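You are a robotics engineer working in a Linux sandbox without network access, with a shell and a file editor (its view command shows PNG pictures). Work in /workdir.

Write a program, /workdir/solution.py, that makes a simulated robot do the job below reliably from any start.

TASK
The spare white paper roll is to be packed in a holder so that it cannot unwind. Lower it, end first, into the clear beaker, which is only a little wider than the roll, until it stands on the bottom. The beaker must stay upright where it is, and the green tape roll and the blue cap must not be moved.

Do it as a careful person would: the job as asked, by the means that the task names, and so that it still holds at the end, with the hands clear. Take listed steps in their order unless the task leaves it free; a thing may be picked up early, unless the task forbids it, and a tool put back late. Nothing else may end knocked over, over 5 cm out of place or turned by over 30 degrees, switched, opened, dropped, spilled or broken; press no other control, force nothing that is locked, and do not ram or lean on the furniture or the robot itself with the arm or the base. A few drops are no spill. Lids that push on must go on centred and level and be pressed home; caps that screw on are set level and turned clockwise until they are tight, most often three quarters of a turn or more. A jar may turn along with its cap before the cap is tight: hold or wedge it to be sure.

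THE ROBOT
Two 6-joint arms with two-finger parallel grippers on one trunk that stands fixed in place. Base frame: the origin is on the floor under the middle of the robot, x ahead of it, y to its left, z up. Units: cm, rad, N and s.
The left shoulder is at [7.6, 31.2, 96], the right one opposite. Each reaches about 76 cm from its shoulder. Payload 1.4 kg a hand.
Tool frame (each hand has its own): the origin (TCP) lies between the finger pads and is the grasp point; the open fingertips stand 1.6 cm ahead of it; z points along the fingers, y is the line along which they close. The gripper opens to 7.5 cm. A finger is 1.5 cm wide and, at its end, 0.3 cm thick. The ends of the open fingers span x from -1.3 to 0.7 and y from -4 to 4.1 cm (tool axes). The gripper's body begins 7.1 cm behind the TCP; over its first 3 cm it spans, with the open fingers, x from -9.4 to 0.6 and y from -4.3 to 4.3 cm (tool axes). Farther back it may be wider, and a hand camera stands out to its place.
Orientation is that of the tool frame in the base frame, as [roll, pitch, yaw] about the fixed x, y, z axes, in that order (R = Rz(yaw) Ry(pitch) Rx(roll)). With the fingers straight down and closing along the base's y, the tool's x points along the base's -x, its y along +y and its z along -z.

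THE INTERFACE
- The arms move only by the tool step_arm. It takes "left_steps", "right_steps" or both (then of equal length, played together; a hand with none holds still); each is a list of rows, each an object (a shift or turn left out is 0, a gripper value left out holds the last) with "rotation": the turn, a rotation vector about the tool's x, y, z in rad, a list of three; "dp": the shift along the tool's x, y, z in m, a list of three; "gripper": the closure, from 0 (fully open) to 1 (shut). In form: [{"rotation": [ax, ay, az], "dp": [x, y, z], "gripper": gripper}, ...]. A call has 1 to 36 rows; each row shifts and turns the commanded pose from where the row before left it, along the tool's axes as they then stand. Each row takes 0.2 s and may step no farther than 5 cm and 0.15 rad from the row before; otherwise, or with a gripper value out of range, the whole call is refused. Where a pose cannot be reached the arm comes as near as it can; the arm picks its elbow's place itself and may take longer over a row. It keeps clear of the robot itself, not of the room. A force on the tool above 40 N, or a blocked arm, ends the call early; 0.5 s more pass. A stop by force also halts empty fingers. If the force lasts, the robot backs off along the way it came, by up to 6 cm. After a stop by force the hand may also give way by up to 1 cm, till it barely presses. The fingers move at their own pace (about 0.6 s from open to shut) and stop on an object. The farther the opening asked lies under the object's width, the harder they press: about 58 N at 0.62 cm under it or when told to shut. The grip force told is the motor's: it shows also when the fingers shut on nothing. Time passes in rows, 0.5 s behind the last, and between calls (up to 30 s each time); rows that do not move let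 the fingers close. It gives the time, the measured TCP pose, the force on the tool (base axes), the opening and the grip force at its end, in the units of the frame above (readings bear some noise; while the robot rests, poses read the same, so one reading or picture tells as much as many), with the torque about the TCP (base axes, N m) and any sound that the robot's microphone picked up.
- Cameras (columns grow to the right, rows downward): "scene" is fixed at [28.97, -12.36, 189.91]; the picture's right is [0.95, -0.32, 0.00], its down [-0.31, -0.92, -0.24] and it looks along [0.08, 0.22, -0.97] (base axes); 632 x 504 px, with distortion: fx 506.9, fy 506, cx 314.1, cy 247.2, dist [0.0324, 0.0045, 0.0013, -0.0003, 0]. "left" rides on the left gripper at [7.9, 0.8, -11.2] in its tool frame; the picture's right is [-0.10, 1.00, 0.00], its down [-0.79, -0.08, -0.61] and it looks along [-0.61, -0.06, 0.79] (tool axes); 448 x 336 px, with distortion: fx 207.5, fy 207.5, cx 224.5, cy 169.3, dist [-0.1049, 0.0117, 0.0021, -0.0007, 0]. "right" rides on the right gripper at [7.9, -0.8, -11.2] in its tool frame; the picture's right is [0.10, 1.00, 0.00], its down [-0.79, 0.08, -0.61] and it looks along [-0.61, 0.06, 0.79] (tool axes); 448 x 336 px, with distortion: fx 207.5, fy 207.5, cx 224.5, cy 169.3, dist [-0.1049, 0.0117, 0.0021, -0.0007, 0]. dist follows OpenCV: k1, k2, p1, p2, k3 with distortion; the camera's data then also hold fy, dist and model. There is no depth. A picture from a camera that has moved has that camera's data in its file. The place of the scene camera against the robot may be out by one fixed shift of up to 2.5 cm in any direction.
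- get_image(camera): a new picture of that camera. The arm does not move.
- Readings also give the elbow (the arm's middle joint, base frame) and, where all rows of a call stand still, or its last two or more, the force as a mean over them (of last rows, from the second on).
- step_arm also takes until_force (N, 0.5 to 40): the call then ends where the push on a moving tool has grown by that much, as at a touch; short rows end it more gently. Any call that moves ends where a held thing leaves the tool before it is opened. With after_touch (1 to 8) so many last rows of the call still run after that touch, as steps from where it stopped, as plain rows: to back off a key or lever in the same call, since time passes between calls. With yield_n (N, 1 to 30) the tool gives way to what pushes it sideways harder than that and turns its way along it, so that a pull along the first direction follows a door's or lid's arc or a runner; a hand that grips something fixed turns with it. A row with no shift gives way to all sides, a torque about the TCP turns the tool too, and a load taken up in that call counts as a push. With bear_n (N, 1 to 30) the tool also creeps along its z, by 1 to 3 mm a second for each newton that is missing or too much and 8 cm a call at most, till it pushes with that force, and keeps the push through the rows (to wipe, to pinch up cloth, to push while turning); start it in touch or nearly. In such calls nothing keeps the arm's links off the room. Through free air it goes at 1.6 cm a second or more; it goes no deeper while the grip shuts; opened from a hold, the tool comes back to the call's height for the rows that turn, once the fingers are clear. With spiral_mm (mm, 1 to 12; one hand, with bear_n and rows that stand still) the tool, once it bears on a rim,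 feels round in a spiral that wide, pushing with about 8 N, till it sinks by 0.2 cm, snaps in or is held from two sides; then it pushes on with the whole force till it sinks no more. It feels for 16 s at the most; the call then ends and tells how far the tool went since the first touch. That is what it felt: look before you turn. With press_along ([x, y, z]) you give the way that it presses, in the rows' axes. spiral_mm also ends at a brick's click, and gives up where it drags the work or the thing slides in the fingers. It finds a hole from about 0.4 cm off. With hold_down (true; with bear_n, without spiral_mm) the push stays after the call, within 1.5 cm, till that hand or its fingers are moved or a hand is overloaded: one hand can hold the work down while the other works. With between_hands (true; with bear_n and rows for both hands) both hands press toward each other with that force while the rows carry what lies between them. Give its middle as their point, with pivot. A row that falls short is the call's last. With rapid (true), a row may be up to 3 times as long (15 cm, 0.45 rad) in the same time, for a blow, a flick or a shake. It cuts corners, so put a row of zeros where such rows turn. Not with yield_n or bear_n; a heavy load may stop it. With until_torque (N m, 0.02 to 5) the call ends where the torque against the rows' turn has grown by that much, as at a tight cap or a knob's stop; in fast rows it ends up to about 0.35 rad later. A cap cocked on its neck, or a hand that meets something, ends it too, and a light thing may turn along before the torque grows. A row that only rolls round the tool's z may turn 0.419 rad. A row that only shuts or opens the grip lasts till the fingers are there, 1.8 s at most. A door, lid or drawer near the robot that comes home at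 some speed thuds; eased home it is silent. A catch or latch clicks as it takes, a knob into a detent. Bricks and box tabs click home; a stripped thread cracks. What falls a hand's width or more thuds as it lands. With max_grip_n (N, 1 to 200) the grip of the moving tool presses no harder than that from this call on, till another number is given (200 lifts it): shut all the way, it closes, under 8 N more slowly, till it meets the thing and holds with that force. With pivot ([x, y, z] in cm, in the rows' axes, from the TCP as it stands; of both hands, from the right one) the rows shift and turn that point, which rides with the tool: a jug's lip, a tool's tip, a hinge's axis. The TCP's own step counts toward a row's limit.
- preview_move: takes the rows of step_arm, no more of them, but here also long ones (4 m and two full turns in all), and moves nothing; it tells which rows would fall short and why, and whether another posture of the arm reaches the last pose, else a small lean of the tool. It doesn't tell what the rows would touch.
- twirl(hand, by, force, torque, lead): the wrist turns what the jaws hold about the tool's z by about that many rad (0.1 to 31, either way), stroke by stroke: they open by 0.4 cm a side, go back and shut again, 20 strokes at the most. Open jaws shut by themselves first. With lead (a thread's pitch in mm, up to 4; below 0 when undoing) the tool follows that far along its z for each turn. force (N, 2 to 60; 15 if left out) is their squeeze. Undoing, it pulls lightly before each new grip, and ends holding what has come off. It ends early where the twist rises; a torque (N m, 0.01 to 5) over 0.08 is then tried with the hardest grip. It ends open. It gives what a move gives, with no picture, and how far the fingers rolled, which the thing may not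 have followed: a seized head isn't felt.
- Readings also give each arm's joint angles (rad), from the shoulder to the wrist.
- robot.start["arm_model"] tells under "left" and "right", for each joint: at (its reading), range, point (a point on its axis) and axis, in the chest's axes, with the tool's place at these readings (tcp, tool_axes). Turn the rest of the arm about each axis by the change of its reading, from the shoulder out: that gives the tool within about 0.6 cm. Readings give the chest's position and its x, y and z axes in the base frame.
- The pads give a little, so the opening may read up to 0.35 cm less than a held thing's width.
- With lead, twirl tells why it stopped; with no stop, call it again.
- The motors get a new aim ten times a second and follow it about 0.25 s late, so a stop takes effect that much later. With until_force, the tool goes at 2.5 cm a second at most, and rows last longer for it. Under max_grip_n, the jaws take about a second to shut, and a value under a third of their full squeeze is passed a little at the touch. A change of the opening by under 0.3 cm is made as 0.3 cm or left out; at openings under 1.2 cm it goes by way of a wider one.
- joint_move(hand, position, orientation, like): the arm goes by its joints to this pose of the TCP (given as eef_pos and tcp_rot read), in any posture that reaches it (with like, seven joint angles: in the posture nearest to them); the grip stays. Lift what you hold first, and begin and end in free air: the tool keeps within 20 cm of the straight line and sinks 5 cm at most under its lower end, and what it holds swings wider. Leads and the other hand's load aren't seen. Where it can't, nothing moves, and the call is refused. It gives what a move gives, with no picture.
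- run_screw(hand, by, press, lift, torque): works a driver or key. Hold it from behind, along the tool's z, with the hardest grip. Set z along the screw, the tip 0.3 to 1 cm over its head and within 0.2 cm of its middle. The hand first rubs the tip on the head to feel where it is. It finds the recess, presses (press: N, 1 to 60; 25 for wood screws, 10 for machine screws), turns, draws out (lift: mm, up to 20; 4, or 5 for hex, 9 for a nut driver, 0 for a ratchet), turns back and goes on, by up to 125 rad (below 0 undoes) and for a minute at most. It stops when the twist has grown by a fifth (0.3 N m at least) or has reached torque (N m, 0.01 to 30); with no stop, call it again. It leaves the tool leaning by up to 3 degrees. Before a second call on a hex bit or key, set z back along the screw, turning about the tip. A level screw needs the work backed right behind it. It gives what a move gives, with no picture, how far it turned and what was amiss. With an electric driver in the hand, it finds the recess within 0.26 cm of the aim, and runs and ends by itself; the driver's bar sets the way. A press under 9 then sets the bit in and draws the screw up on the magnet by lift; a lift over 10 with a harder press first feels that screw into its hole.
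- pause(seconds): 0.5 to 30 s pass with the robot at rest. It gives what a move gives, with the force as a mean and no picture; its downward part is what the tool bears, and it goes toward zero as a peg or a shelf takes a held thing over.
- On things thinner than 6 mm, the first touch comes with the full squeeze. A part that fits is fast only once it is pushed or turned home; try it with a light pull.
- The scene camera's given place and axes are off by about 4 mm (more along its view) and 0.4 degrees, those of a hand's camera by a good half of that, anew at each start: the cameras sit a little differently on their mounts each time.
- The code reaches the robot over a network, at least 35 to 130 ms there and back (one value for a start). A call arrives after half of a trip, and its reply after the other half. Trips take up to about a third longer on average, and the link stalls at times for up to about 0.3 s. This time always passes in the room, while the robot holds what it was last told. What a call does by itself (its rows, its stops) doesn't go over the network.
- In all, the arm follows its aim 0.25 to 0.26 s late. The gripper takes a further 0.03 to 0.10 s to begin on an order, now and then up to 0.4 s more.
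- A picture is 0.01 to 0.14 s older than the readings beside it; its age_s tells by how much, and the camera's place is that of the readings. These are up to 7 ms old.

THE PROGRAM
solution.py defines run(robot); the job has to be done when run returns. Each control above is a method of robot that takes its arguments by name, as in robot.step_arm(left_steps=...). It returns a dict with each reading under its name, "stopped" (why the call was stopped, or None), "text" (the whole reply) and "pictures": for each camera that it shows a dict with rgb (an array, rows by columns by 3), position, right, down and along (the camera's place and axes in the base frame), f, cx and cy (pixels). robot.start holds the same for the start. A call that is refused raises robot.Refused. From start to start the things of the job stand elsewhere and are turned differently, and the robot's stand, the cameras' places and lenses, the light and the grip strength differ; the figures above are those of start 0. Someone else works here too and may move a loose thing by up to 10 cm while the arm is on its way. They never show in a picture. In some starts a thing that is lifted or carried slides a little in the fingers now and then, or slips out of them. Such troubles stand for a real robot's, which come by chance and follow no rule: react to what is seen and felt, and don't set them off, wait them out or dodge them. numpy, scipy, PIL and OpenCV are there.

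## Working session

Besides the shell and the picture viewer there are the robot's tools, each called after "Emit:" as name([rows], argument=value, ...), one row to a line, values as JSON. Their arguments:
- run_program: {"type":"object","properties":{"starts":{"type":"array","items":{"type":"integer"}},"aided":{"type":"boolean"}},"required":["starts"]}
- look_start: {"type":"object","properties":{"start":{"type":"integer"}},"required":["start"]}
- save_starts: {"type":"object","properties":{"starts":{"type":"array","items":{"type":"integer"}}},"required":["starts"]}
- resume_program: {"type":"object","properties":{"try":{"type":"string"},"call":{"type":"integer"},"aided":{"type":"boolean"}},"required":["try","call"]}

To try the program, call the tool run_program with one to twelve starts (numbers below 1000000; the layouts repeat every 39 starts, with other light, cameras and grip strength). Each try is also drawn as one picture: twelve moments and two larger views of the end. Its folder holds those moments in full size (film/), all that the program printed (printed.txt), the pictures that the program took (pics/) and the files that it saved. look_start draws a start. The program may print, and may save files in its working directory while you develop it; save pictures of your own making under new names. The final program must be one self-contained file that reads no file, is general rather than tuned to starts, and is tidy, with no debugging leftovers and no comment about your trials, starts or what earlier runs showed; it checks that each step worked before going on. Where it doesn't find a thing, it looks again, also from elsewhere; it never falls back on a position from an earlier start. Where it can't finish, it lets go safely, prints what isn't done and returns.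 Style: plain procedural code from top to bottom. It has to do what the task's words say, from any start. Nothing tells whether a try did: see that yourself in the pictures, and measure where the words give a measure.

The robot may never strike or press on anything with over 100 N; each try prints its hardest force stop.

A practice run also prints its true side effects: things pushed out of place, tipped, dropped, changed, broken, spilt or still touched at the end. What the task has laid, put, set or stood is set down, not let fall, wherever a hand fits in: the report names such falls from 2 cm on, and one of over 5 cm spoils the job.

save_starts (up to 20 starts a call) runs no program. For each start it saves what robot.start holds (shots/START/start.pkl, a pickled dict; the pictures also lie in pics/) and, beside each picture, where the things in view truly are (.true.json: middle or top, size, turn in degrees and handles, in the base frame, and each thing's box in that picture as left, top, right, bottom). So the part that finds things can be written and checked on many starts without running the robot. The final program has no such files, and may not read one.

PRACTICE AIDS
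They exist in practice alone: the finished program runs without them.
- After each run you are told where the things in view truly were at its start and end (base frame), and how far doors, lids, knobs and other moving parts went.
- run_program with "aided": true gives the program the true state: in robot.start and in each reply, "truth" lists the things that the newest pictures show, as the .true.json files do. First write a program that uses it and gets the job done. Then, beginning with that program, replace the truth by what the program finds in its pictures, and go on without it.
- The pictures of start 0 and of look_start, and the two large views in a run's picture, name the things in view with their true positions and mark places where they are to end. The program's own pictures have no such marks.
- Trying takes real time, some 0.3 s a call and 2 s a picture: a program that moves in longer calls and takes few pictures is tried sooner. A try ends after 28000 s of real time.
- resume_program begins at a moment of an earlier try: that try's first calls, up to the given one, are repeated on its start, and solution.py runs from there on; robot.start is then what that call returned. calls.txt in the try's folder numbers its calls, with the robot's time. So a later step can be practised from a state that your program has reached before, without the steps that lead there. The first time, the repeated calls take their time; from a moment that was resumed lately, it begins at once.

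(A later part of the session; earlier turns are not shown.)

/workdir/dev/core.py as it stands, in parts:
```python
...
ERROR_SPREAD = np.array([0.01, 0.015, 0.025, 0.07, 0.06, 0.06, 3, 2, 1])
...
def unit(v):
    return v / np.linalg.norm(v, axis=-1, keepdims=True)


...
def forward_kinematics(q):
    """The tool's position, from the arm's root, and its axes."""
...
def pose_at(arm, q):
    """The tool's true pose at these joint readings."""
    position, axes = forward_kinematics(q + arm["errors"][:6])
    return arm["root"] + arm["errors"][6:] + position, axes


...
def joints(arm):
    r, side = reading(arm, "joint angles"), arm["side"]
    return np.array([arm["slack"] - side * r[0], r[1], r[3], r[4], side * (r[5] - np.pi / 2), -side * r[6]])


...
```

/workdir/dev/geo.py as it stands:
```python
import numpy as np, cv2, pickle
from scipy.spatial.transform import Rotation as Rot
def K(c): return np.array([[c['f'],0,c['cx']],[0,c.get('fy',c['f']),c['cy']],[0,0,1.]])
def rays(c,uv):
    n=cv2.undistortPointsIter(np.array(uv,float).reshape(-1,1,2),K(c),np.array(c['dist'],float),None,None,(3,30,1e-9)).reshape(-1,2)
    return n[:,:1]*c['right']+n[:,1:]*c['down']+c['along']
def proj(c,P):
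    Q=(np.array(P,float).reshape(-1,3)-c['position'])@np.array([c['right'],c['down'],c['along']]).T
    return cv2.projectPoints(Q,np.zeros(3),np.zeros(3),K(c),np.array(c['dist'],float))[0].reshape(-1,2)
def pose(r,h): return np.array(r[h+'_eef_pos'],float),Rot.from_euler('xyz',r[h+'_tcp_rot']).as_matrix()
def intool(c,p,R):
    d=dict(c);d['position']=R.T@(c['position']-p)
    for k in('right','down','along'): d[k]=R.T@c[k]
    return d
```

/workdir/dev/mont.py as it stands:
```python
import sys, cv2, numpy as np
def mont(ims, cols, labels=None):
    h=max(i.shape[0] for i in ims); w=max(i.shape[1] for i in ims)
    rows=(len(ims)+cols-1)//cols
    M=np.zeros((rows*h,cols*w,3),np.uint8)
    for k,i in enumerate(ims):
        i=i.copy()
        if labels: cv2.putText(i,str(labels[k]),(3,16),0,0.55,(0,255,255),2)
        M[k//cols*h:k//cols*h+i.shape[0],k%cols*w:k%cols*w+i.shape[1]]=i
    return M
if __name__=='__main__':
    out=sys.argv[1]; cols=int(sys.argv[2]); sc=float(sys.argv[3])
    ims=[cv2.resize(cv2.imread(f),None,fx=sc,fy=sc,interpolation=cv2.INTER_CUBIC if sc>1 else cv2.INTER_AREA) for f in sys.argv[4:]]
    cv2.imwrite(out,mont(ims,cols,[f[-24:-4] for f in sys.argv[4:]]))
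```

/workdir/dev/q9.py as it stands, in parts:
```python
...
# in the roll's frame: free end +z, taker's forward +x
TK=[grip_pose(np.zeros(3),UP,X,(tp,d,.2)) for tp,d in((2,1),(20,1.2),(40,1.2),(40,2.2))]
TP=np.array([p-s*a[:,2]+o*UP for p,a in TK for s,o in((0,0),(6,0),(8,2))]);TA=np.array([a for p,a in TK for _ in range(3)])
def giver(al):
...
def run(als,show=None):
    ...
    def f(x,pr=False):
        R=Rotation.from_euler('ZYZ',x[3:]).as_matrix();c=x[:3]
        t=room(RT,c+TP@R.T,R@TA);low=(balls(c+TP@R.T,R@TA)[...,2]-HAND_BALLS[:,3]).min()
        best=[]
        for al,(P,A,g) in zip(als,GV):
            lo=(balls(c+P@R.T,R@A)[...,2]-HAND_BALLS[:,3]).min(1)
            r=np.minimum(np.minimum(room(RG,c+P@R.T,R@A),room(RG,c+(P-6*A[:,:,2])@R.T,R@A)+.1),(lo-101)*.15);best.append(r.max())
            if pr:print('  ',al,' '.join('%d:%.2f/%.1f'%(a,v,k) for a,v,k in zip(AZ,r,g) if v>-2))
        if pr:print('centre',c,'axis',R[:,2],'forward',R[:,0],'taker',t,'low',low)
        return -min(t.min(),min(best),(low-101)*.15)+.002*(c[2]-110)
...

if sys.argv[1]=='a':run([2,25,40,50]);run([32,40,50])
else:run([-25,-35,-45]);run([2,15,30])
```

```bash
cd /workdir/dev; cat > q12.py <<'E'
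import sys;sys.path.insert(0,'.')
src=open('q9.py').read().split("if sys.argv[1]")[0]
src=src.replace("((2,1),(20,1.2),(40,1.2),(40,2.2))","((2,1),(20,1.2),(32,1.2))").replace("((0,0),(6,0),(8,2))","((0,0),(6,0),(7,4))").replace("(P-6*A[:,:,2])@R.T,R@A)+.1","(P-7*A[:,:,2])@R.T,R@A)+.05")
exec(src)
import itertools
az=float(sys.argv[1]); AZ=np.array([az])
run([float(a) for a in sys.argv[2:]])
E
(python3 q12.py 0 39 45 53; python3 q12.py 20 39 45 53) > /tmp/a.txt & (python3 q12.py -20 39 45 53;  python3 q12.py 0 24 31 38) > /tmp/b.txt; wait; cat /tmp/a.txt /tmp/b.txt
```

```text
[39.0, 45.0, 53.0] 0.21872764820481103
   39.0 0:0.23/1.9
   45.0 0:0.33/1.9
   53.0 0:0.46/1.9
centre [ 38.02   1.56 117.31] axis [ 0.56 -0.68 -0.48] forward [ 0.34  0.71 -0.61] taker [0.3  0.39 0.43 0.33 0.5  0.42 0.31 0.27 0.23] low 112.83740630901
[39.0, 45.0, 53.0] 0.2173833769609053
   39.0 0:0.24/1.9
   45.0 0:0.31/1.9
   53.0 0:0.43/1.9
centre [ 38.05   0.21 117.73] axis [ 0.5 -0.7 -0.5] forward [ 0.35  0.7  -0.63] taker [0.26 0.36 0.38 0.29 0.49 0.39 0.25 0.27 0.23] low 113.23795612539135
[39.0, 45.0, 53.0] 0.32251314733473213
   39.0 20:0.33/2.1
   45.0 20:0.33/2.1
   53.0 20:0.33/2.0
centre [ 38.01  -1.63 111.41] axis [ 0.78 -0.57  0.26] forward [ 0.63  0.75 -0.22] taker [0.87 0.85 0.77 0.66 0.53 0.44 0.47 0.37 0.33] low 107.5052825977532
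[39.0, 45.0, 53.0] 0.322593920322548
   39.0 20:0.33/2.1
   45.0 20:0.33/2.1
   53.0 20:0.33/2.0
centre [ 38.01  -1.41 111.39] axis [ 0.78 -0.57  0.26] forward [ 0.62  0.75 -0.22] taker [0.87 0.85 0.77 0.66 0.53 0.44 0.47 0.37 0.33] low 107.48105586705353
[39.0, 45.0, 53.0] 0.25338959497616886
   39.0 -20:0.27/2.1
   45.0 -20:0.55/2.1
   53.0 -20:0.63/2.0
centre [ 38.04   5.2  117.96] axis [ 0.57 -0.66 -0.48] forward [ 0.29  0.71 -0.64] taker [0.27 0.36 0.34 0.3  0.47 0.37 0.27 0.31 0.27] low 113.67397726709781
[39.0, 45.0, 53.0] 0.25236223375820765
   39.0 -20:0.27/2.1
   45.0 -20:0.57/2.1
   53.0 -20:0.63/2.0
centre [ 38.01   4.97 118.59] axis [ 0.58 -0.67 -0.47] forward [ 0.3   0.71 -0.64] taker [0.27 0.35 0.34 0.3  0.46 0.38 0.27 0.32 0.27] low 114.2634595653553
[24.0, 31.0, 38.0] -0.0987588431731713
   24.0 0:-0.08/3.2
   31.0 0:0.18/1.9
   38.0 0:0.15/1.9
centre [ 49.68 -11.93 117.97] axis [ 0.19 -0.7  -0.69] forward [ 0.41  0.69 -0.59] taker [ 0.23  0.21  0.17  0.16  0.33  0.2  -0.07  0.11 -0.08] low 109.39740267344061
[24.0, 31.0, 38.0] -0.07027012493251811
   24.0 0:-0.06/3.2
   31.0 0:0.02/1.9
   38.0 0:0.17/1.9
centre [ 50.61 -13.62 113.35] axis [-0.03 -0.7  -0.71] forward [ 0.27  0.68 -0.68] taker [ 0.21 -0.04 -0.04  0.15  0.21  0.05 -0.06  0.17 -0.06] low 106.046856632586
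```

```bash
cd /workdir/dev; sed -i 's/^exec(src)/src=src.replace("(38,62)","(46,62)").replace("range(2)","range(1)")\nexec(src)/' q12.py
(for a in 10 20 30 40; do python3 q12.py $a 39 45 53; done; for a in 30 45; do python3 q12.py $a 24 31 38; done) > /tmp/a.txt & (for a in 30 45 60; do python3 q12.py $a 24 35 45 53; done; for a in 45 60; do python3 q12.py $a 2 15 30; done) > /tmp/b.txt; wait; cat /tmp/a.txt /tmp/b.txt
```

```text
[39.0, 45.0, 53.0] 0.22393901240981812
   39.0 10:0.22/2.0
   45.0 10:0.26/2.0
   53.0 10:0.29/2.0
centre [ 46.04  -4.43 109.36] axis [ 0.73 -0.68 -0.09] forward [ 0.61  0.71 -0.35] taker [0.64 0.71 0.71 0.54 0.44 0.37 0.33 0.25 0.22] low 104.69342667612182
[39.0, 45.0, 53.0] 0.2560967087066022
   39.0 20:0.26/2.1
   45.0 20:0.29/2.1
   53.0 20:0.26/2.0
centre [ 46.02  -7.41 109.77] axis [ 0.71 -0.67  0.22] forward [ 0.71  0.68 -0.19] taker [0.84 0.79 0.68 0.56 0.44 0.37 0.38 0.29 0.26] low 105.43218203271684
[39.0, 45.0, 53.0] 0.20736042874358562
   39.0 30:0.21/1.9
   45.0 30:0.25/1.9
   53.0 30:0.21/1.9
centre [ 46.01  -7.35 109.43] axis [ 0.68 -0.7   0.23] forward [ 0.73  0.6  -0.33] taker [0.9  0.94 0.85 0.7  0.6  0.53 0.52 0.44 0.21] low 105.61318449490498
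[39.0, 45.0, 53.0] 0.14868150513770378
   39.0 40:0.15/1.9
   45.0 40:0.22/1.9
   53.0 40:0.16/1.9
centre [ 46.02 -10.55 112.08] axis [ 0.53 -0.74  0.42] forward [ 0.84  0.4  -0.36] taker [1.02 1.04 1.05 0.93 0.8  0.63 0.64 0.44 0.15] low 109.0401385622129
[24.0, 31.0, 38.0] -0.401800033392811
   24.0 30:-0.33/3.1
   31.0 30:-0.31/1.9
   38.0 30:-0.34/1.9
centre [ 60.39  13.72 106.  ] axis [ 0.97 -0.07  0.21] forward [ 0.17  0.87 -0.46] taker [-0.41 -0.41 -0.41 -0.41 -0.41 -0.41 -0.41 -0.41 -0.41] low 102.370750641641
[24.0, 31.0, 38.0] -0.401800013174301
   24.0 45:-0.31/3.1
   31.0 45:-0.17/1.9
   38.0 45:-0.22/1.9
centre [ 58.4   24.69 106.  ] axis [0.89 0.2  0.41] forward [-0.04  0.93 -0.35] taker [-0.41 -0.41 -0.41 -0.41 -0.41 -0.41 -0.41 -0.41 -0.41] low 102.92169260674709
[24.0, 35.0, 45.0, 53.0] -0.40180060689228914
   24.0 30:-0.24/3.1
   35.0 30:-0.25/1.9
   45.0 30:-0.28/1.9
   53.0 30:-0.31/1.9
centre [ 55.4    4.38 106.  ] axis [ 0.94 -0.28  0.18] forward [ 0.33  0.85 -0.41] taker [-0.06  0.14 -0.41 -0.41 -0.41 -0.41 -0.41 -0.41 -0.41] low 102.13581247587483
[24.0, 35.0, 45.0, 53.0] -0.4018003424997942
   24.0 45:-0.27/3.1
   35.0 45:-0.27/1.9
   45.0 45:-0.27/1.9
   53.0 45:-0.27/2.0
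centre [ 60.22  15.38 106.  ] axis [ 0.99 -0.14  0.05] forward [ 0.14  0.68 -0.72] taker [-0.41 -0.41 -0.41 -0.41 -0.41 -0.41 -0.41 -0.41 -0.41] low 102.65939988527246
[24.0, 35.0, 45.0, 53.0] -0.4018003652264113
   24.0 60:-0.30/3.3
   35.0 60:-0.17/2.2
   45.0 60:-0.24/2.3
   53.0 60:-0.34/2.4
centre [ 60.53  24.83 106.  ] axis [0.96 0.08 0.26] forward [ 0.13  0.71 -0.69] taker [-0.41 -0.41 -0.41 -0.41 -0.41 -0.41 -0.41 -0.41 -0.41] low 103.23650181474909
[2.0, 15.0, 30.0] -0.004916062646874431
   2.0 45:0.02/2.8
   15.0 45:0.09/3.0
   30.0 45:0.02/1.9
centre [ 49.04  24.28 120.96] axis [-0.03 -0.72  0.7 ] forward [0.17 0.68 0.71] taker [0.26 0.05 0.02 0.27 0.53 0.53 0.02 0.54 0.6 ] low 101.15151856011856
[2.0, 15.0, 30.0] 0.05435938818930924
   2.0 60:0.09/2.5
   15.0 60:0.15/3.2
   30.0 60:0.08/2.2
centre [ 50.29  24.77 121.23] axis [-0.07 -0.75  0.66] forward [0.38 0.59 0.71] taker [0.37 0.1  0.08 0.36 0.58 0.58 0.12 0.65 0.73] low 101.64534056427506
```

```bash
cd /workdir; grep -nE "errors|==|scan|Trouble|held|plan" runs/015_start20/out.txt | cut -c1-190 | head -70; for s in 1 10 3 25 35; do grep errors runs/015_start$s/out.txt | tail -1 | cut -c1-150; done
```

```text
3:  scan#1 beaker_score [80.64 -7.76 99.5 ] [-0. -0.  1.] s=1.38 err [ 0.66 -0.25  0.  ]
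4:  scan#3 roll_score [62.95  8.11 92.85] [-0. -0.  1.] s=2.87 err [ 1.15 -0.29  0.02]
5:== survey 22.3 
7:     errors [-0.04 -0.02  0.02  1.37 -0.83 -1.47] [ 0.69 -0.49  0.23] thing [80.62 -7.73 99.5 ]
9:     errors [-0.03  0.01  0.05  0.83 -0.57 -1.75] [ 0.39 -0.36  0.03] thing [80.63 -7.74 99.5 ]
10:== survey 58.3 
12:     errors [ 0.02  0.06 -0.07  0.91 -1.55 -1.91] [0.57 0.14 0.11] thing [62.33  8.28 92.85]
14:     errors [ 0.07  0.2  -0.11  0.86 -2.2  -2.06] [0.58 0.54 0.35] thing [62.26  8.25 92.85]
15:  plan (array([ 0.93, -0.37,  0.  ]), (50, 2.5, 0.2))
16:== survey 96.3 
18:     errors [-0.01 -0.17 -0.43 -3.52 -0.29 -1.36] [-1.07 -0.22 -0.07] thing [80.67 -7.75 99.5 ]
20:     errors [ 0.11  0.12 -0.38 -3.88 -2.89 -0.99] [-1.82  0.79  0.13] thing [80.69 -7.81 99.5 ]
21:== pick 143.3 
22:== close_in 156.8 
25:     errors [ 0.07  0.27 -0.06  0.7  -2.26 -2.34] [0.59 0.64 0.39] thing [62.26  8.18 92.85]
28:     errors [ 0.08  0.37 -0.05  0.54 -2.42 -2.26] [0.54 0.73 0.44] thing [62.28  8.16 92.85]
31:     errors [ 0.09  0.46 -0.1   0.4  -2.55 -2.21] [0.49 0.81 0.44] thing [62.29  8.17 92.85]
35:  held left [ 0.9  -0.02  1.77] pitch 49.0 depth 2.49 w 5.37 t 174.5
37:  held left [ 0.87 -0.02  1.8 ] pitch 49.1 depth 2.49 w 5.37 t 177.2
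38:== hand_over 177.2 (2, 1.05, -0.3)
40:  held left [ 0.86 -0.07  2.45] pitch 40.9 depth 2.06 w 5.37 t 192.7
42:== close_in 216.7 
52:  held right [2.18 0.07 1.94] pitch -9.9 depth 1.31 w 5.37 t 233.6
55:  held right [2.45 0.06 1.75] pitch -10.6 depth 1.01 w 5.37 t 252.4
56:== hand_over 252.4 (40, 2.2, 0.4)
58:  held right [2.32 0.07 1.92] pitch -1.3 depth 1.08 w 5.37 t 272.7
60:== close_in 293.6 
70:  held left [ 1.09 -0.07  1.55] pitch 31.4 depth 2.41 w 5.39 t 311.1
73:  held left [ 1.34 -0.05  1.69] pitch 37.8 depth 2.17 w 5.39 t 331.9
74:== hand_over 331.9 (2, 1.05, -0.3)
76:  held left [ 1.35 -0.06  1.74] pitch 37.6 depth 2.13 w 5.39 t 349.3
78:== close_in 373.6 
94:Trouble: the roll isn't in the fingers.
95:== withdraw 432.1 
97:  scan#39 beaker_score [80.65 -7.75 99.5 ] [ 0. -0.  1.] s=1.38 err [ 0.67 -0.24 -0.  ]
98:== survey 450.1 
100:  held left [ 1.35 -0.02  1.73] pitch 36.9 depth 2.13 w 5.39 t 472.6
102:     errors [-0.03 -0.04  0.01  1.54 -0.82 -1.46] [ 0.67 -0.46  0.26] thing [80.63 -7.72 99.5 ]
104:  held left [ 1.38 -0.03  1.71] pitch 36.8 depth 2.12 w 5.39 t 483.8
106:     errors [-0.03  0.04  0.09  0.7  -0.35 -1.72] [ 0.23 -0.36  0.03] thing [80.64 -7.73 99.5 ]
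107:== survey 503.5 
109:     errors [-0.01 -0.06 -0.29 -3.93 -0.25 -1.21] [-0.95 -0.2  -0.28] thing [80.68 -7.74 99.5 ]
111:     errors [ 0.11  0.16 -0.25 -4.14 -2.86 -0.94] [-1.73  0.85 -0.02] thing [80.7 -7.8 99.5]
112:== hand_over 548.9 (2, 1.05, -0.3)
114:  held left [ 1.34 -0.05  1.77] pitch 38.2 depth 2.12 w 5.39 t 559.6
116:== close_in 584.0 
132:Trouble: the roll isn't in the fingers.
133:== withdraw 643.7 
135:  scan#55 beaker_score [80.64 -7.76 99.5 ] [-0.  0.  1.] s=1.37 err [ 0.66 -0.25 -0.  ]
136:== survey 662.4 
138:  held left [ 1.37 -0.03  1.74] pitch 36.5 depth 2.11 w 5.39 t 685.1
140:     errors [-0.04 -0.05 -0.    1.48 -0.86 -1.44] [ 0.63 -0.5   0.27] thing [80.62 -7.73 99.5 ]
142:  held left [ 1.37 -0.04  1.74] pitch 37.5 depth 2.11 w 5.39 t 695.8
144:     errors [-0.05  0.05  0.09  1.11 -0.18 -1.81] [ 0.4  -0.58  0.41] thing [80.63 -7.72 99.5 ]
145:== survey 715.8 
147:     errors [-0.   -0.16 -0.43 -3.79 -0.16 -1.17] [-1.29 -0.19 -0.11] thing [80.67 -7.75 99.5 ]
149:     errors [ 0.09  0.18 -0.39 -4.13 -2.31 -0.85] [-1.83  0.58  0.03] thing [80.69 -7.8  99.5 ]
150:== hand_over 762.4 (2, 1.05, -0.3)
152:  held left [ 1.35 -0.05  1.79] pitch 38.2 depth 2.11 w 5.39 t 773.1
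154:== close_in 797.4 
170:Trouble: the roll isn't in the fingers.
171:== withdraw 860.4 
173:  scan#71 beaker_score [80.64 -7.76 99.5 ] [-0. -0.  1.] s=1.38 err [ 0.66 -0.25 -0.  ]
174:== survey 878.6 
176:  held left [ 1.36 -0.03  1.72] pitch 36.8 depth 2.13 w 5.39 t 901.4
178:     errors [-0.03  0.02  0.07  1.09 -0.84 -1.66] [ 0.61 -0.45  0.12] thing [80.62 -7.73 99.5 ]
180:  held left [ 1.33 -0.04  1.76] pitch 37.9 depth 2.14 w 5.39 t 912.6
182:     errors [-0.07  0.06  0.08  0.95  0.23 -1.97] [ 0.29 -0.68  0.3 ] thing [80.63 -7.72 99.5 ]
183:== survey 933.2 
185:     errors [ 0.02 -0.16 -0.4  -3.34 -0.14 -2.11] [-1.16 -0.01 -0.07] thing [80.67 -7.76 99.5 ]
     errors [ 0.04  0.28 -0.02  2.43 -0.56 -3.69] [-0.52  0.37  0.24] thing [68.11 -7.92 99.5 ]
     errors [-0.05  0.55 -0.15  1.13  1.86  0.82] [-0.89 -0.18  0.31] thing [48.39 -4.28 99.5 ]
     errors [ 0.03  0.26 -0.71 -1.91 -0.2  -2.39] [-2.38 -0.18  0.21] thing [68.71  3.09 99.5 ]
     errors [-0.01  0.26  0.75  0.9   0.09  0.83] [0.32 0.04 0.34] thing [54.43 -3.55 99.5 ]
     errors [-0.01  0.14  0.14  1.    1.12  4.21] [0.91 0.3  0.22] thing [60.66 19.62 99.5 ]
```

```bash
cd /workdir/dev; head -c 2500 k4.py; echo; echo ------; head -c 2500 f4.py; echo -----; ls ../runs | tr '\n' ' '; ls -la ../runs/014_start0 ../runs/015_start1 | head -40
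```

```text
import sys;sys.path.insert(0,'dev')
from ho import *
from scipy.optimize import differential_evolution
UP=np.array([0,0,1.]);TIP=np.array([.55,0,1.6])
def grip(c,ax,f,a,d):
    a=np.radians(a);x=-np.cos(a)*ax-np.sin(a)*f;z=np.cos(a)*f-np.sin(a)*ax;R=np.column_stack([x,np.cross(z,x),z])
    return c+(2.85-d)*ax+.5*f-R@TIP,R
LO[2]=.42
def dec(v):
    H=v[:3];T=Rot.from_euler('ZYX',v[3:6],degrees=True).as_matrix();ax=T[:,0];f=T[:,1];g=Rot.from_rotvec(ax*np.radians(v[6])).apply(f)
    return H,ax,f,g
def cost(v,show=False):
    H,ax,f,g=dec(v);m=9
    for b in (35,55):
        p,R=grip(H,-ax,f,b,2)
        for d in(0,):
            q=ik(1,p+d,R);m=min(m,(q-LO).min(),(HI-q).min())
            if show:print('g',q)
    for a in (0,35):
        p,R=grip(H,ax,g,a,1)
        for d in(0,4*ax-5*g):
            q=ik(-1,p+d,R);m=min(m,(q-LO).min(),(HI-q).min())
            if show:print('r',q)
    return -min(m,.25)+.002*abs(H[2]-114)

for xlo in (44,50):
  for phi in (180,-150,-135,150):
    r=differential_evolution(cost,[(xlo,58),(-12,12),(112,122),(-90,0),(-50,60),(60,300),(phi-.1,phi+.1)],maxiter=50,popsize=12,seed=1,polish=False)
    print(xlo,phi,round(-r.fun,2),r.x,*dec(r.x)[1:])
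    if xlo==50 and phi in(180,-150):cost(r.x,True)

------
import sys,pickle;sys.path.insert(0,'dev')
from vis import *
from geo import pose,intool
from mont import mont
np.set_printoptions(precision=2,suppress=True,linewidth=200)
V=[]
for h in('left','right'):
    for i in range(39):
        s=pickle.load(open(f'shots/{i}/start.pkl','rb'));V.append(make_view(intool(s['pictures'][h],*pose(s,h))))
def dense(P,n):
    P=np.array(P,float);d=np.r_[0,np.cumsum(np.linalg.norm(np.diff(P,axis=0),axis=1))];t=np.linspace(0,d[-1],n)
    return np.column_stack([np.interp(t,d,P[:,k]) for k in range(3)])
def lines(m):
    outer=[(.7-.105*z,3.75+t,z) for z,t in zip((1.4,-1.2,-3,-4.6),m[:4])]
    inner=[(m[4],3.75,1.2),(m[5],3.75,-2)]
    ridge=[(m[6],3.75,1),(m[7],3.75,-4.6)]
    return np.array([dense(l,25)*[1,s,1] for l in(outer,inner) for s in(-1,1)])
W=np.ones(4)
def score(v,blur,Ls,x):
    P=Ls[None]-x[:,None,None]
    return (edge(v,blur,P.reshape(-1,25,3)).mean(1).reshape(len(x),-1)*W).sum(1)/W.sum()
m=np.array([.3,.55,1.1,1.6,-.94,-3.2,0,0])
for it in range(2):
    Ls=lines(m);F=[best_fit(lambda b,x:score(v,b,Ls,x),[.6,.6,.6],500) for v in V]
    X=np.array([f[0] for f in F]);S=np.array([f[1] for f in F])
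    print('shift mean',X[:39].mean(0),X[39:].mean(0),'std',X.std(0),'score',S.min(),S.mean())
    X0=X-X.mean(0)
    for k in list(range(6)):
        c=[]
        ds=np.linspace(-.2,.2,21)*(2 if k>3 else 1)
        for d in ds:
            mm=m.copy();mm[k]+=d;Ls=lines(mm);c.append(sum(score(v,.6,Ls,x[None])[0] for v,x in zip(V,X0)))
        m[k]+=ds[np.argmax(c)]
    print(m)
ims=[];X0=X
Ls=lines(m)
for k in (0,17,41,60):
    v=V[k];S=4;im=cv2.resize((255*(v['images'][.6][...,::-1]/255.)**.6).astype(np.uint8),None,fx=S,fy=S,interpolation=cv2.INTER_CUBIC)
    for p in project(v,Ls-X0[k]).reshape(-1,2): cv2.circle(im,(int((p[0]+.5)*S),int((p[1]+.5)*S)),1,(0,0,255),-1)
    ims.append(im[125*S:235*S,90*S:360*S])
cv2.imwrite('dev/m.png',mont(ims,2))
-----
003_start14 004_start27 005_start27 005_start3 006_start3 007_start27 008_start0 008_start27 009_start0 009_start8 010_start0 010_start27 011_start1 011_start12 011_start2 011_start3 011_start4 011_start5 012_start2 012_start27 012_start5 013_start1 013_start12 013_start4 013_start5 014_start0 014_start1 014_start10 014_start14 014_start20 014_start27 014_start28 014_start3 014_start6 014_start7 014_start8 014_start9 015_start1 015_start10 015_start20 015_start25 015_start3 015_start35 ../runs/014_start0:
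total 10428
drwxr-xr-x  4 agent agent    4096 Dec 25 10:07 .
drwxr-xr-x 45 agent agent    4096 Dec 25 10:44 ..
-rw-r--r--  1 agent agent    1228 Jan  1  1970 calls.txt
drwxr-xr-x  2 agent agent    4096 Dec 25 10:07 film
-rw-r--r--  1 agent agent 1412139 Jan  1  1970 film.png
-rw-r--r--  1 agent agent 9195325 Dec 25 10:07 log.pkl
-rw-r--r--  1 agent agent    4450 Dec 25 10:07 out.txt
drwxr-xr-x  2 agent agent    4096 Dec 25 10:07 pics
-rw-r--r--  1 agent agent     166 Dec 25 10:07 printed.txt
-rw-r--r--  1 agent agent   35109 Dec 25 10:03 solution.py

../runs/015_start1:
total 18032
drwxr-xr-x  4 agent agent     4096 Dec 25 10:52 .
drwxr-xr-x 45 agent agent     4096 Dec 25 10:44 ..
-rw-r--r--  1 agent agent     2051 Jan  1  1970 calls.txt
drwxr-xr-x  2 agent agent     4096 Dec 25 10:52 film
-rw-r--r--  1 agent agent  1434769 Jan  1  1970 film.png
-rw-r--r--  1 agent agent 16945295 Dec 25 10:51 log.pkl
-rw-r--r--  1 agent agent     6956 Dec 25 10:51 out.txt
drwxr-xr-x  2 agent agent     4096 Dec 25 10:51 pics
-rw-r--r--  1 agent agent      236 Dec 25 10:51 printed.txt
-rw-r--r--  1 agent agent    43495 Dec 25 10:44 solution.py
```

```bash
cd /workdir/dev; cat > q13.py <<'E'
import sys,pickle,glob; sys.path.insert(0,'.')
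from core import *
np.set_printoptions(precision=2, suppress=True, linewidth=200)
D={}
for r in sorted(glob.glob('../runs/01[345]_*')):
    try: L=pickle.load(open(r+'/log.pkl','rb'))
    except Exception as e: continue
    for e in L:
        if e.get('q') is None or e['kind'] not in('roll_score','beaker_score') or e.get('true') is None: continue
        if e['kind']=='roll_score':
            if e['held'] is not None or abs(e['true'][2]-92.85)>.1 or e['fit'][2]<1.5: continue
        elif e['fit'][2]<.9: continue
        D.setdefault((r[8:],e['cam']),[]).append((e['q'],e['fit'][0],e['fit'][1],e['true'],e['pos'],e['kind'][0]))
pickle.dump(D,open('sight.pkl','wb'))
def fit(k,S,spread):
    side=1 if k[1]=='left' else -1
    arm={"root":np.array([6.,30*side,96])}
    def mis(x,raw=False):
        arm['errors']=x; parts=[x/spread]; R=[]
        for q,c,a,t,cam,_ in S:
            p,A=pose_at(arm,q); off,ray=A.T@(t-p)-c,c-cam; d,al=np.linalg.norm(ray),off@unit(ray)
            pp=((off-al*unit(ray))/(0.06+0.003*d),[al/(0.0006*d*d)],(A@a)[:2]/.02)
            parts+=[np.arcsinh(z) for z in pp]; R.append([np.linalg.norm(off-al*unit(ray)),al,*np.degrees((A@a)[:2])])
        return np.array(R) if raw else np.concatenate(parts)
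    r=least_squares(mis,np.zeros(9),x_scale='jac'); return r.x,mis(r.x,True),r.cost,arm
if __name__=="__main__":
  for k,S in D.items():
    if len(S)<3: continue
    x,R,c,arm=fit(k,S,np.array([.05,.05,.08,.1,.1,.1,.01,.01,.01])); 
    dp=np.array([pose_at(arm,s[0])[0]-arm['root']-forward_kinematics(s[0])[0] for s in S])
    x2,R2,c2,_=fit(k,S,ERROR_SPREAD)
    print(k,len(S),np.degrees(x[:6]),'rms',np.sqrt((R**2).mean(0)),'cost %.1f | %.1f'%(c,c2),x2[6:],'dTCP',dp.mean(0),dp.std(0).max().round(2))
E
python3 q13.py
```

```text
('013_start12', 'left') 5 [ 0.47  0.47 -0.64  1.44 -0.3  -2.5 ] rms [0.08 0.05 0.17 0.15] cost 1.2 | 1.4 [0.24 0.44 0.07] dTCP [-0.17  0.29 -0.36] 0.1
('013_start4', 'left') 8 [ 0.63  1.21 -1.76  2.83 -1.7   1.17] rms [0.12 0.11 0.77 0.46] cost 6.3 | 3.7 [0.59 0.2  0.52] dTCP [-0.14  0.12 -0.54] 0.13
('013_start5', 'left') 5 [-0.78 -6.2   6.54 -6.6  -0.41 -2.81] rms [1.07 0.26 1.02 0.89] cost 34.6 | 7.0 [-3.81  0.68  0.31] dTCP [-0.6  -0.82  2.65] 0.54
('013_start5', 'right') 3 [ 0.32  0.06 -0.66  1.08 -0.43 -1.07] rms [0.14 0.12 0.94 0.44] cost 2.8 | 2.6 [-0.42  0.16  0.27] dTCP [-0.23  0.08  0.07] 0.07
('014_start0', 'left') 7 [-1.25  0.63 -1.61  1.98  2.44  3.35] rms [0.12 0.16 0.59 0.65] cost 6.3 | 5.1 [-0.07 -0.82  0.32] dTCP [-0.1  -0.2   0.06] 0.26
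('014_start1', 'left') 10 [ 0.48  0.21 -0.92  1.37 -1.56  1.89] rms [0.14 0.08 0.29 0.34] cost 6.0 | 5.6 [-0.24  0.46  0.46] dTCP [-0.15  0.2   0.03] 0.11
('014_start1', 'right') 7 [ 0.16  2.02 -2.95  2.79 -1.39 -2.48] rms [0.07 0.11 1.05 1.28] cost 7.7 | 4.4 [0.75 0.17 0.54] dTCP [ 0.23 -0.23 -0.93] 0.25
('014_start10', 'left') 8 [ 0.21  0.92 -1.31  2.03 -0.96  3.69] rms [0.12 0.13 0.58 0.82] cost 6.4 | 6.4 [ 0.19 -0.11  0.25] dTCP [-0.07  0.12 -0.39] 0.15
('014_start14', 'left') 5 [-0.36 -1.14  1.18 -0.47  0.68  0.29] rms [0.13 0.1  0.15 0.43] cost 2.6 | 1.0 [-0.66 -0.26  0.26] dTCP [-0.34 -0.05  0.32] 0.06
('014_start14', 'right') 3 [ 0.24  2.4  -4.12  3.8  -0.28 -2.06] rms [0.12 0.1  1.06 0.34] cost 3.5 | 4.3 [0.36 0.47 0.34] dTCP [ 0.15  0.19 -1.05] 0.12
('014_start20', 'left') 5 [ 1.05 -0.84  1.3   0.11 -2.62 -2.02] rms [0.16 0.07 0.35 0.19] cost 3.4 | 2.9 [-0.14  1.07  0.3 ] dTCP [-0.31  0.33 -0.08] 0.19
('014_start27', 'left') 14 [-0.44  1.39 -0.95  2.31  2.7  -1.84] rms [0.12 0.1  1.2  0.81] cost 14.7 | 9.7 [ 0.67 -0.12  0.28] dTCP [-0.06  0.33 -1.28] 0.17
('014_start28', 'left') 5 [-0.22  0.44 -0.8   1.31  0.8   0.23] rms [0.13 0.14 0.1  0.1 ] cost 2.3 | 2.4 [ 0.12 -0.17 -0.  ] dTCP [-0.14  0.05 -0.16] 0.04
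('014_start3', 'left') 5 [-0.12  1.12 -1.41  2.46  0.77  1.27] rms [0.06 0.06 0.32 0.16] cost 1.2 | 1.6 [ 0.27 -0.18  0.09] dTCP [-0.14  0.26 -0.5 ] 0.09
('014_start3', 'right') 3 [ 0.83 -2.16  1.69 -0.48 -0.49 -2.05] rms [0.15 0.41 1.38 0.38] cost 6.8 | 3.4 [-1.59  0.17  0.23] dTCP [-0.82  0.44  1.34] 0.15
('014_start6', 'left') 5 [ 0.68 -1.07  0.99 -0.13 -1.4  -2.02] rms [0.17 0.08 0.23 0.13] cost 3.0 | 2.0 [-0.52  0.61  0.14] dTCP [-0.37  0.12  0.25] 0.15
('014_start6', 'right') 3 [ 0.69 -0.22 -0.19  0.24 -1.36 -0.7 ] rms [0.14 0.14 0.15 0.32] cost 1.9 | 1.9 [-0.42  0.52  0.21] dTCP [-0.22  0.28  0.3 ] 0.08
('014_start7', 'left') 8 [-0.14  0.24 -1.08  1.84  0.12  1.28] rms [0.08 0.19 0.71 0.66] cost 5.4 | 5.2 [-0.    0.16  0.45] dTCP [-0.29  0.03 -0.04] 0.07
('014_start7', 'right') 3 [ 1.19 -0.16 -2.96  2.48  0.12 -0.35] rms [0.14 0.07 6.05 0.41] cost 7.1 | 7.6 [-1.08  0.63  0.08] dTCP [-0.89  0.94  1.51] 0.18
('014_start8', 'left') 7 [ 0.74  1.82 -1.9   2.95 -2.    4.04] rms [0.2  0.16 0.67 0.67] cost 10.1 | 4.3 [ 0.81 -0.16  0.11] dTCP [ 0.02  0.21 -0.88] 0.23
('014_start9', 'left') 5 [ 0.11  4.01 -5.69  6.41  1.62 -1.44] rms [0.16 0.15 0.62 0.49] cost 6.9 | 2.9 [ 1.5  -0.1   0.34] dTCP [ 0.11  0.48 -1.37] 0.28
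('014_start9', 'right') 3 [-1.35  3.32 -3.63  4.78 -0.44  0.22] rms [0.09 0.07 2.25 1.35] cost 6.6 | 3.2 [ 2.1  -0.51  0.24] dTCP [ 0.85 -1.43 -2.56] 0.1
('015_start1', 'left') 6 [ 0.25  0.29 -0.95  1.57 -0.81  1.46] rms [0.14 0.08 0.55 0.48] cost 3.7 | 3.4 [0.1  0.35 0.4 ] dTCP [-0.12  0.15 -0.11] 0.1
('015_start1', 'right') 4 [ 0.26  1.46 -1.75  1.93 -1.23 -3.35] rms [0.04 0.08 1.19 0.72] cost 3.1 | 2.5 [0.56 0.43 0.2 ] dTCP [ 0.13 -0.16 -0.99] 0.23
('015_start10', 'left') 9 [ 0.26  0.69 -0.95  1.76 -0.71  2.99] rms [0.27 0.37 0.37 3.11] cost 17.6 | 15.3 [ 0.42 -0.05  0.21] dTCP [-0.07  0.19 -0.37] 0.14
('015_start20', 'left') 21 [ 0.45  0.07 -0.66  1.75 -1.96 -1.92] rms [0.22 0.21 0.61 0.6 ] cost 21.0 | 14.3 [0.05 1.17 0.56] dTCP [-0.28  0.01 -0.19] 0.18
('015_start20', 'right') 16 [  4.54  -0.48  -1.66   0.3  -12.95   1.36] rms [0.11 0.45 2.04 0.4 ] cost 25.3 | 20.4 [-2.83  1.95  0.54] dTCP [-1.04  1.57  1.88] 0.84
('015_start25', 'left') 9 [ 0.46  0.71 -0.5   1.39 -0.91  1.99] rms [0.22 0.32 0.83 2.33] cost 15.7 | 13.6 [0.37 0.25 0.39] dTCP [-0.05  0.35 -0.78] 0.16
('015_start3', 'left') 7 [-0.06  0.95 -1.    2.14  0.62  1.25] rms [0.09 0.1  0.86 0.6 ] cost 4.6 | 2.9 [ 0.44 -0.03  0.44] dTCP [-0.13  0.24 -0.7 ] 0.24
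('015_start3', 'right') 4 [ 1.07 -2.74  2.51 -0.92 -1.68 -1.8 ] rms [0.31 0.39 1.42 0.49] cost 11.4 | 6.3 [-1.79  0.28  0.2 ] dTCP [-0.91  0.36  1.47] 0.17
('015_start35', 'left') 8 [ 0.08  0.1  -0.    0.83 -0.71  5.86] rms [0.25 0.4  1.02 4.59] cost 18.4 | 18.2 [ 0.19 -0.39  0.3 ] dTCP [-0.17  0.17 -0.28] 0.23
```

```bash
cd /workdir/dev; cat > q14.py <<'E'
import sys,pickle,glob; sys.path.insert(0,'.')
from core import *
np.set_printoptions(precision=2, suppress=True, linewidth=200)
for r in sorted(glob.glob('../runs/01[45]_*')):
    L=pickle.load(open(r+'/log.pkl','rb')); out=[]
    for i,e in enumerate(L[:45]):
        if e.get('q') is None or e.get('true') is None or e.get('held') is None or e['kind'] not in('roll_score','none'): continue
        c=e['held'][0] if e['kind']=='none' else e['fit'][0]
        if np.linalg.norm(c)>5: continue
        p,A=forward_kinematics(e['q']); side=1 if e['cam']=='left' else -1
        out.append("%s%d%s z%.0f %s"%(e['cam'][0],i,'R' if e['kind']=='none' else '',e['true'][2],e['true']-(p+[6,30*side,96]+A@c)))
    print(r[8:],' | '.join(out[:9]))
E
python3 q14.py
```

```text
014_start0 l10 z93 [-0.31  0.13  0.08] | l11 z105 [-0.4   0.05 -0.08] | l12 z103 [-0.21  0.16  0.04] | l14R z98 [-0.17  0.22  0.08]
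014_start1 l26 z93 [-0.19  0.31 -0.06] | l27 z104 [-0.23  0.2  -0.12] | l28 z117 [ 0.03  0.55 -0.73] | r33 z116 [-0.   -0.06 -0.74] | r34 z116 [ 0.12  0.06 -0.94] | r35 z104 [ 0.14 -0.52 -1.  ] | r37R z98 [ 0.1  -0.53 -1.05]
014_start10 l10 z93 [-0.25  0.17 -0.35] | l11 z105 [-0.12  0.16 -0.51] | l12 z103 [-0.12  0.27 -0.52]
014_start14 l10 z93 [-0.29  0.03  0.42] | l11 z105 [-0.4   0.19  0.23] | l12 z117 [-0.21 -0.33  0.18] | r17 z117 [ 0.01  0.02 -0.55] | r18 z117 [ 0.02 -0.07 -0.54] | r19 z103 [ 0.02 -0.04 -1.14] | r21R z98 [ 0.11  0.05 -1.06]
014_start20 l10 z93 [-0.45  0.33 -0.1 ] | l11 z105 [-0.65  0.25 -0.14] | l12 z117 [-0.97  1.07 -0.82] | r17 z116 [-1.02  0.1   1.1 ] | r18 z116 [-1.09  0.14  0.96]
014_start27 l10 z93 [-0.1   0.32 -1.13] | l21 z93 [-0.13  0.44 -1.15] | l22 z105 [ 0.08  0.35 -1.57] | l23 z103 [-0.23  0.36 -1.41] | l25R z97 [-0.17  0.34 -1.53]
014_start28 l10 z93 [-0.18  0.05 -0.06] | l11 z106 [-0.15  0.08 -0.28] | l12 z117 [ 0.28 -0.25 -0.63] | r17 z117 [-0.24  0.13 -0.63] | r18 z116 [-0.22  0.15 -0.73] | r19 z103 [-0.09 -0.14 -1.22] | r21R z98 [ 0.1  -0.22 -1.19]
014_start3 l10 z93 [-0.25  0.36 -0.32] | l11 z105 [-0.16  0.33 -0.82] | l12 z117 [ 0.77 -0.05 -1.08] | r17 z116 [-1.5  -0.18  1.04] | r18 z116 [-1.29 -0.25  0.91] | r19 z103 [-1.33  0.04  1.21] | r21R z98 [-1.13 -0.06  1.41]
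014_start6 l10 z93 [-0.38  0.07  0.21] | l11 z105 [-0.46 -0.07  0.16] | l12 z116 [-0.66  0.65 -0.61] | r17 z116 [-0.42  0.03 -0.08] | r18 z116 [-0.28  0.12 -0.4 ] | r19 z104 [-0.47  0.19  0.36] | r21R z98 [-0.46  0.03  0.21]
014_start7 l10 z93 [-0.45  0.12 -0.16] | l21 z93 [-0.28  0.06 -0.01] | l22 z105 [-0.38  0.21 -0.33] | l23 z116 [ 0.01 -0.19 -0.09] | r28 z116 [-1.45 -0.31  0.67] | r29 z116 [-1.48 -0.33  0.58] | r30 z103 [-0.97  0.44  1.69] | r32R z98 [-0.93  0.5   1.82]
014_start8 l10 z93 [-0.1  -0.02 -0.76] | l11 z105 [-0.13  0.09 -1.08] | l12 z103 [ 0.11  0.66 -1.02] | l14R z98 [ 0.03  0.69 -0.99]
014_start9 l10 z93 [-0.11  0.63 -1.36] | l11 z105 [ 0.11  0.52 -1.85] | l12 z116 [ 1.72  0.03 -1.94] | r20 z117 [ 1.52 -0.94 -1.04] | r21 z116 [ 1.65 -1.01 -1.14] | r22 z104 [ 0.59 -1.75 -2.46] | r24R z98 [ 0.79 -1.48 -2.71]
015_start1 l14 z93 [-0.09  0.28 -0.2 ] | l15 z104 [-0.24  0.26 -0.11] | l16 z113 [-0.52  0.44  0.37] | r21 z113 [ 0.74  0.28 -2.  ] | r22 z112 [ 0.93  0.25 -2.6 ] | r23 z105 [ 0.01 -0.43 -1.  ] | r24 z104 [-0.   -0.57 -0.94] | r26R z98 [ 0.03 -0.45 -1.05]
015_start10 l12 z93 [-0.22  0.18 -0.29] | l13 z106 [-0.13  0.23 -0.51] | l14 z105 [ 0.01  0.43 -0.49] | l15 z104 [ 0.08  0.51 -0.47] | l17R z98 [ 0.01  0.47 -0.71]
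015_start20 l14 z93 [-0.48  0.24 -0.09] | l15 z104 [-0.6   0.25 -0.21] | l16 z113 [-0.83  1.66  1.48] | r21 z113 [-2.38 -0.18  1.41] | r22 z113 [-2.07 -0.39  1.14] | r23 z113 [-0.46 -0.07  1.39] | l28 z114 [-0.89  0.27 -0.91] | l29 z113 [-0.69  0.43 -1.65] | l30 z113 [-0.51  1.04  1.2 ]
015_start25 l12 z93 [-0.32  0.35 -0.51] | l13 z105 [-0.18  0.24 -0.8 ] | l14 z105 [-0.15  0.56 -0.68] | l15 z104 [-0.05  0.56 -0.72] | l17R z98 [ 0.04  0.71 -0.8 ]
015_start3 l14 z93 [-0.32  0.41 -0.5 ] | l15 z106 [-0.15  0.37 -0.89] | l16 z113 [ 0.23 -0.03 -0.36] | r22 z113 [-2.   -0.14  0.74] | r23 z112 [-2.07 -0.04  0.24] | r24 z105 [-1.07  0.06  1.42] | r25 z104 [-1.47 -0.02  1.17] | r27R z98 [-1.2   0.    1.14]
015_start35 l12 z93 [-0.2   0.37 -0.26] | l13 z105 [-0.22  0.36 -0.49] | l14 z105 [-0.23  0.41 -0.25] | l15 z104 [-0.15  0.47 -0.24] | l17R z98 [-0.16  0.42 -0.4 ]
```

```bash
cd /workdir/dev; cat > q15.py <<'E'
import sys,pickle,glob; sys.path.insert(0,'.')
from core import *
np.set_printoptions(precision=2, suppress=True, linewidth=200)
# all truth-anchored data: sightings of standing things and the held roll's true place
D={}
for r in sorted(glob.glob('../runs/01[345]_*')):
    try: L=pickle.load(open(r+'/log.pkl','rb'))
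    except Exception: continue
    for i,e in enumerate(L[:40]):
        if e.get('q') is None or e.get('true') is None: continue
        key=(int(r.split('start')[1]),e['cam'])
        if e['kind']=='roll_score' and e['held'] is not None:
            if np.linalg.norm(e['fit'][0])<5 and e['fit'][2]>1: D.setdefault(key,[]).append((e['q'],e['fit'][0],None,e['true'],e['pos'],'h'))
            continue
        if e['kind']=='roll_score':
            if abs(e['true'][2]-92.85)>.1 or e['fit'][2]<1.5: continue
        elif e['kind']!='beaker_score' or e['fit'][2]<.9: continue
        D.setdefault(key,[]).append((e['q'],e['fit'][0],e['fit'][1],e['true'],e['pos'],e['kind'][0]))
def startq(s,name):
    st=pickle.load(open(f'../shots/{s}/start.pkl','rb')); return joints({"reply":st,"name":name,"side":1 if name=='left' else -1,"slack":0})
def fit(k,S,spread,qref=None,tol=None):
    side=1 if k[1]=='left' else -1
    arm={"root":np.array([6.,30*side,96])}
    def mis(x,raw=False):
        arm['errors']=x; parts=[x/spread]; R=[]
        if qref is not None: parts.append((forward_kinematics(qref+x[:6])[0]-forward_kinematics(qref)[0])/tol)
        for q,c,a,t,cam,_ in S:
            p,A=pose_at(arm,q); off,ray=A.T@(t-p)-c,c-cam; d,al=np.linalg.norm(ray),off@unit(ray)
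            if a is None: parts.append(np.arcsinh(off/.2)); R.append([np.linalg.norm(off),0,0,0]); continue
            pp=((off-al*unit(ray))/(0.06+0.003*d),[al/(0.0006*d*d)],(A@a)[:2]/.02)
            parts+=[np.arcsinh(z) for z in pp]; R.append([np.linalg.norm(off-al*unit(ray)),al,*np.degrees((A@a)[:2])])
        return np.array(R) if raw else np.concatenate(parts)
    r=least_squares(mis,np.zeros(9),x_scale='jac'); return r.x,mis(r.x,True),r.cost,arm
if __name__=="__main__":
  X=[]
  for k,S in D.items():
    if len(S)<5: continue
    x,R,c,arm=fit(k,S,np.array([.05,.06,.08,.1,.1,.1,.01,.01,.01])); q0=startq(*k)
    d0=forward_kinematics(q0+x[:6])[0]-forward_kinematics(q0)[0]
    rot=np.degrees(Rotation.from_matrix(forward_kinematics(q0+x[:6])[1]@forward_kinematics(q0)[1].T).as_rotvec())
    print(k,len(S),np.degrees(x[:6]),'rms',np.sqrt((R**2).mean(0)),'q0',q0[:4],'d0',d0,'rot',rot); X.append((k[1]=='left',*np.degrees(x[:6])))
  X=np.array(X); pickle.dump(X,open('X.pkl','wb'))
  print(X[:,1:].mean(0),X[:,1:].std(0)); print(np.corrcoef(X[:,1:].T))
E
python3 q15.py
```

```text
(1, 'left') 23 [ 0.62  0.04 -0.38  0.98 -2.06  2.1 ] rms [0.19 0.09 0.4  0.35] q0 [0.   0.14 2.06 0.94] d0 [-0.18 -0.17  0.19] rot [-2.07  0.57 -1.48]
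(12, 'left') 8 [ 0.64  0.44 -0.54  1.35 -0.83 -2.12] rms [0.1  0.05 0.14 0.11] q0 [-0.19  0.13  2.07  0.93] d0 [-0.28 -0.08  0.13] rot [-0.57  1.4   2.76]
(12, 'right') 5 [-0.72  1.29 -1.77  2.52  2.   -1.88] rms [0.18 0.13 0.54 0.32] q0 [-0.01  0.14  2.06  0.93] d0 [-0.18  0.13  0.27] rot [2.05 2.   1.14]
(4, 'left') 11 [ 0.57  1.09 -1.57  2.68 -1.59  1.14] rms [0.15 0.1  0.7  0.39] q0 [0.63 0.02 1.58 1.53] d0 [-0.26 -0.39  0.27] rot [-2.6   0.81 -0.56]
(5, 'left') 8 [-0.16 -7.36  9.55 -8.44 -2.67 -0.92] rms [1.14 0.29 0.84 0.77] q0 [0.   0.14 2.05 0.95] d0 [-1.11 -0.91 -0.93] rot [-2.71 -6.23  0.59]
(5, 'right') 6 [-0.08 -0.43  0.43  0.25  0.55 -0.97] rms [0.21 0.08 0.64 0.58] q0 [0.19 0.13 2.07 0.94] d0 [-0.32 -0.01  0.05] rot [0.49 0.35 0.88]
(0, 'left') 10 [-1.11  0.21 -0.92  1.47  2.    3.73] rms [0.15 0.14 0.56 0.57] q0 [0.63 0.02 1.58 1.53] d0 [-0.24  0.25  0.47] rot [ 1.12  1.84 -4.85]
(1, 'right') 18 [ 0.03  1.28 -1.36  1.67 -0.48 -3.52] rms [0.32 0.07 1.06 0.72] q0 [-0.    0.47  1.63  1.04] d0 [-0.13 -0.39 -0.1 ] rot [-0.43  1.63  3.56]
(10, 'left') 24 [ 0.2   0.79 -1.07  1.84 -0.79  3.33] rms [0.2  0.24 0.42 2.  ] q0 [0.63 0.02 1.58 1.53] d0 [-0.17 -0.06  0.17] rot [-1.59  0.78 -3.13]
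(14, 'left') 8 [-0.5  -1.08  1.11 -0.41  1.31 -0.34] rms [0.17 0.08 0.12 0.27] q0 [-0.19  0.13  2.07  0.94] d0 [-0.3   0.2   0.01] rot [ 1.2  -0.64 -0.16]
(14, 'right') 6 [ 0.13  1.89 -2.98  3.05 -0.09 -1.74] rms [0.15 0.09 0.77 0.32] q0 [0.   0.14 2.07 0.93] d0 [ 0.23 -0.1   0.47] rot [-0.08  1.94  1.88]
(20, 'left') 21 [ 1.33 -0.36  0.36  0.88 -3.66 -1.54] rms [0.59 0.09 0.47 0.29] q0 [-0.19  0.13  2.07  0.93] d0 [-0.58 -0.52  0.18] rot [-3.43  1.56  2.89]
(20, 'right') 8 [ 1.61 -2.25  0.22  0.47 -3.76 -0.07] rms [0.64 0.71 1.12 0.49] q0 [0.   0.14 2.07 0.95] d0 [-0.03 -0.42  0.87] rot [-3.73 -1.62  1.67]
(27, 'left') 18 [-0.43  1.46 -1.06  2.38  2.71 -1.86] rms [0.15 0.08 1.04 0.71] q0 [0.63 0.02 1.58 1.53] d0 [-0.7   0.1   0.14] rot [0.62 3.8  1.38]
(28, 'left') 8 [-0.27  0.53 -0.93  1.42  1.02 -0.09] rms [0.17 0.1  0.1  0.11] q0 [0.01 0.14 2.06 0.94] d0 [-0.12  0.17  0.21] rot [ 1.02  1.02 -0.18]
(28, 'right') 5 [ 0.22  1.08 -1.4   1.94 -0.45 -2.87] rms [0.14 0.17 0.76 0.17] q0 [-0.    0.14  2.06  0.93] d0 [-0.13 -0.26  0.19] rot [-0.42  1.65  3.09]
(3, 'left') 18 [-0.03  1.1  -1.31  2.41  0.57  1.27] rms [0.17 0.07 0.51 0.39] q0 [0.63 0.02 1.58 1.53] d0 [-0.44 -0.03  0.25] rot [-0.86  2.11 -1.31]
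(3, 'right') 12 [ 0.63 -2.48  2.59 -1.27  0.31 -2.29] rms [0.66 0.32 1.02 0.32] q0 [0.19 0.13 2.07 0.95] d0 [-0.72  0.04  0.  ] rot [ 0.53 -1.08  2.92]
(6, 'left') 8 [ 0.63 -1.04  1.01 -0.16 -1.24 -2.21] rms [0.34 0.07 0.18 0.11] q0 [0.63 0.02 1.58 1.53] d0 [-0.28 -0.5  -0.04] rot [-0.89 -0.89  2.83]
(6, 'right') 6 [ 0.41 -0.9   1.3  -0.88 -0.43 -0.95] rms [0.26 0.08 0.16 0.36] q0 [0.2  0.13 2.07 0.93] d0 [-0.29 -0.08 -0.15] rot [-0.33 -0.54  1.36]
(7, 'left') 10 [-0.06  0.04 -0.56  1.44 -0.16  1.44] rms [0.14 0.15 0.68 0.62] q0 [-0.01  0.14  2.06  0.94] d0 [-0.28  0.04  0.28] rot [-0.16  0.92 -1.5 ]
(7, 'right') 6 [ 0.1  -2.25  1.23 -0.25  3.77 -2.79] rms [0.85 0.11 4.   0.21] q0 [0.   0.47 1.63 1.06] d0 [-0.28  0.93  0.81] rot [ 3.78 -1.37  2.88]
(8, 'left') 10 [ 0.66  1.84 -1.92  2.96 -1.9   4.03] rms [0.24 0.13 0.56 0.53] q0 [0.63 0.02 1.58 1.53] d0 [-0.14 -0.15  0.11] rot [-3.29  1.11 -3.33]
(9, 'left') 8 [ 0.35  4.26 -6.13  6.76  0.9  -0.97] rms [0.22 0.1  0.34 0.5 ] q0 [-0.01  0.14  2.06  0.93] d0 [0.19 0.34 0.87] rot [0.94 4.88 1.29]
(9, 'right') 6 [-1.27  3.73 -4.67  5.59 -0.55 -0.11] rms [0.13 0.08 1.59 0.76] q0 [0.2  0.13 2.07 0.93] d0 [ 0.06 -0.72  0.51] rot [-1.42  4.46 -1.15]
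(25, 'left') 13 [ 0.4   0.44 -0.04  1.09 -0.74  1.93] rms [0.21 0.26 0.75 1.93] q0 [0.63 0.02 1.58 1.53] d0 [-0.3  -0.13 -0.12] rot [-1.48  0.73 -1.52]
(35, 'left') 12 [-0.01  0.05  0.06  0.76 -0.56  5.81] rms [0.22 0.33 0.86 3.76] q0 [0.63 0.02 1.58 1.53] d0 [-0.15  0.11 -0.02] rot [-1.    0.39 -5.82]
[ 0.14  0.13 -0.4   1.2  -0.25 -0.09] [0.63 2.13 2.63 2.56 1.74 2.33]
[[ 1.   -0.22  0.14 -0.13 -0.65 -0.09]
 [-0.22  1.   -0.97  0.97  0.23  0.13]
 [ 0.14 -0.97  1.   -0.99 -0.23 -0.1 ]
 [-0.13  0.97 -0.99  1.    0.22  0.11]
 [-0.65  0.23 -0.23  0.22  1.   -0.18]
 [-0.09  0.13 -0.1   0.11 -0.18  1.  ]]
```

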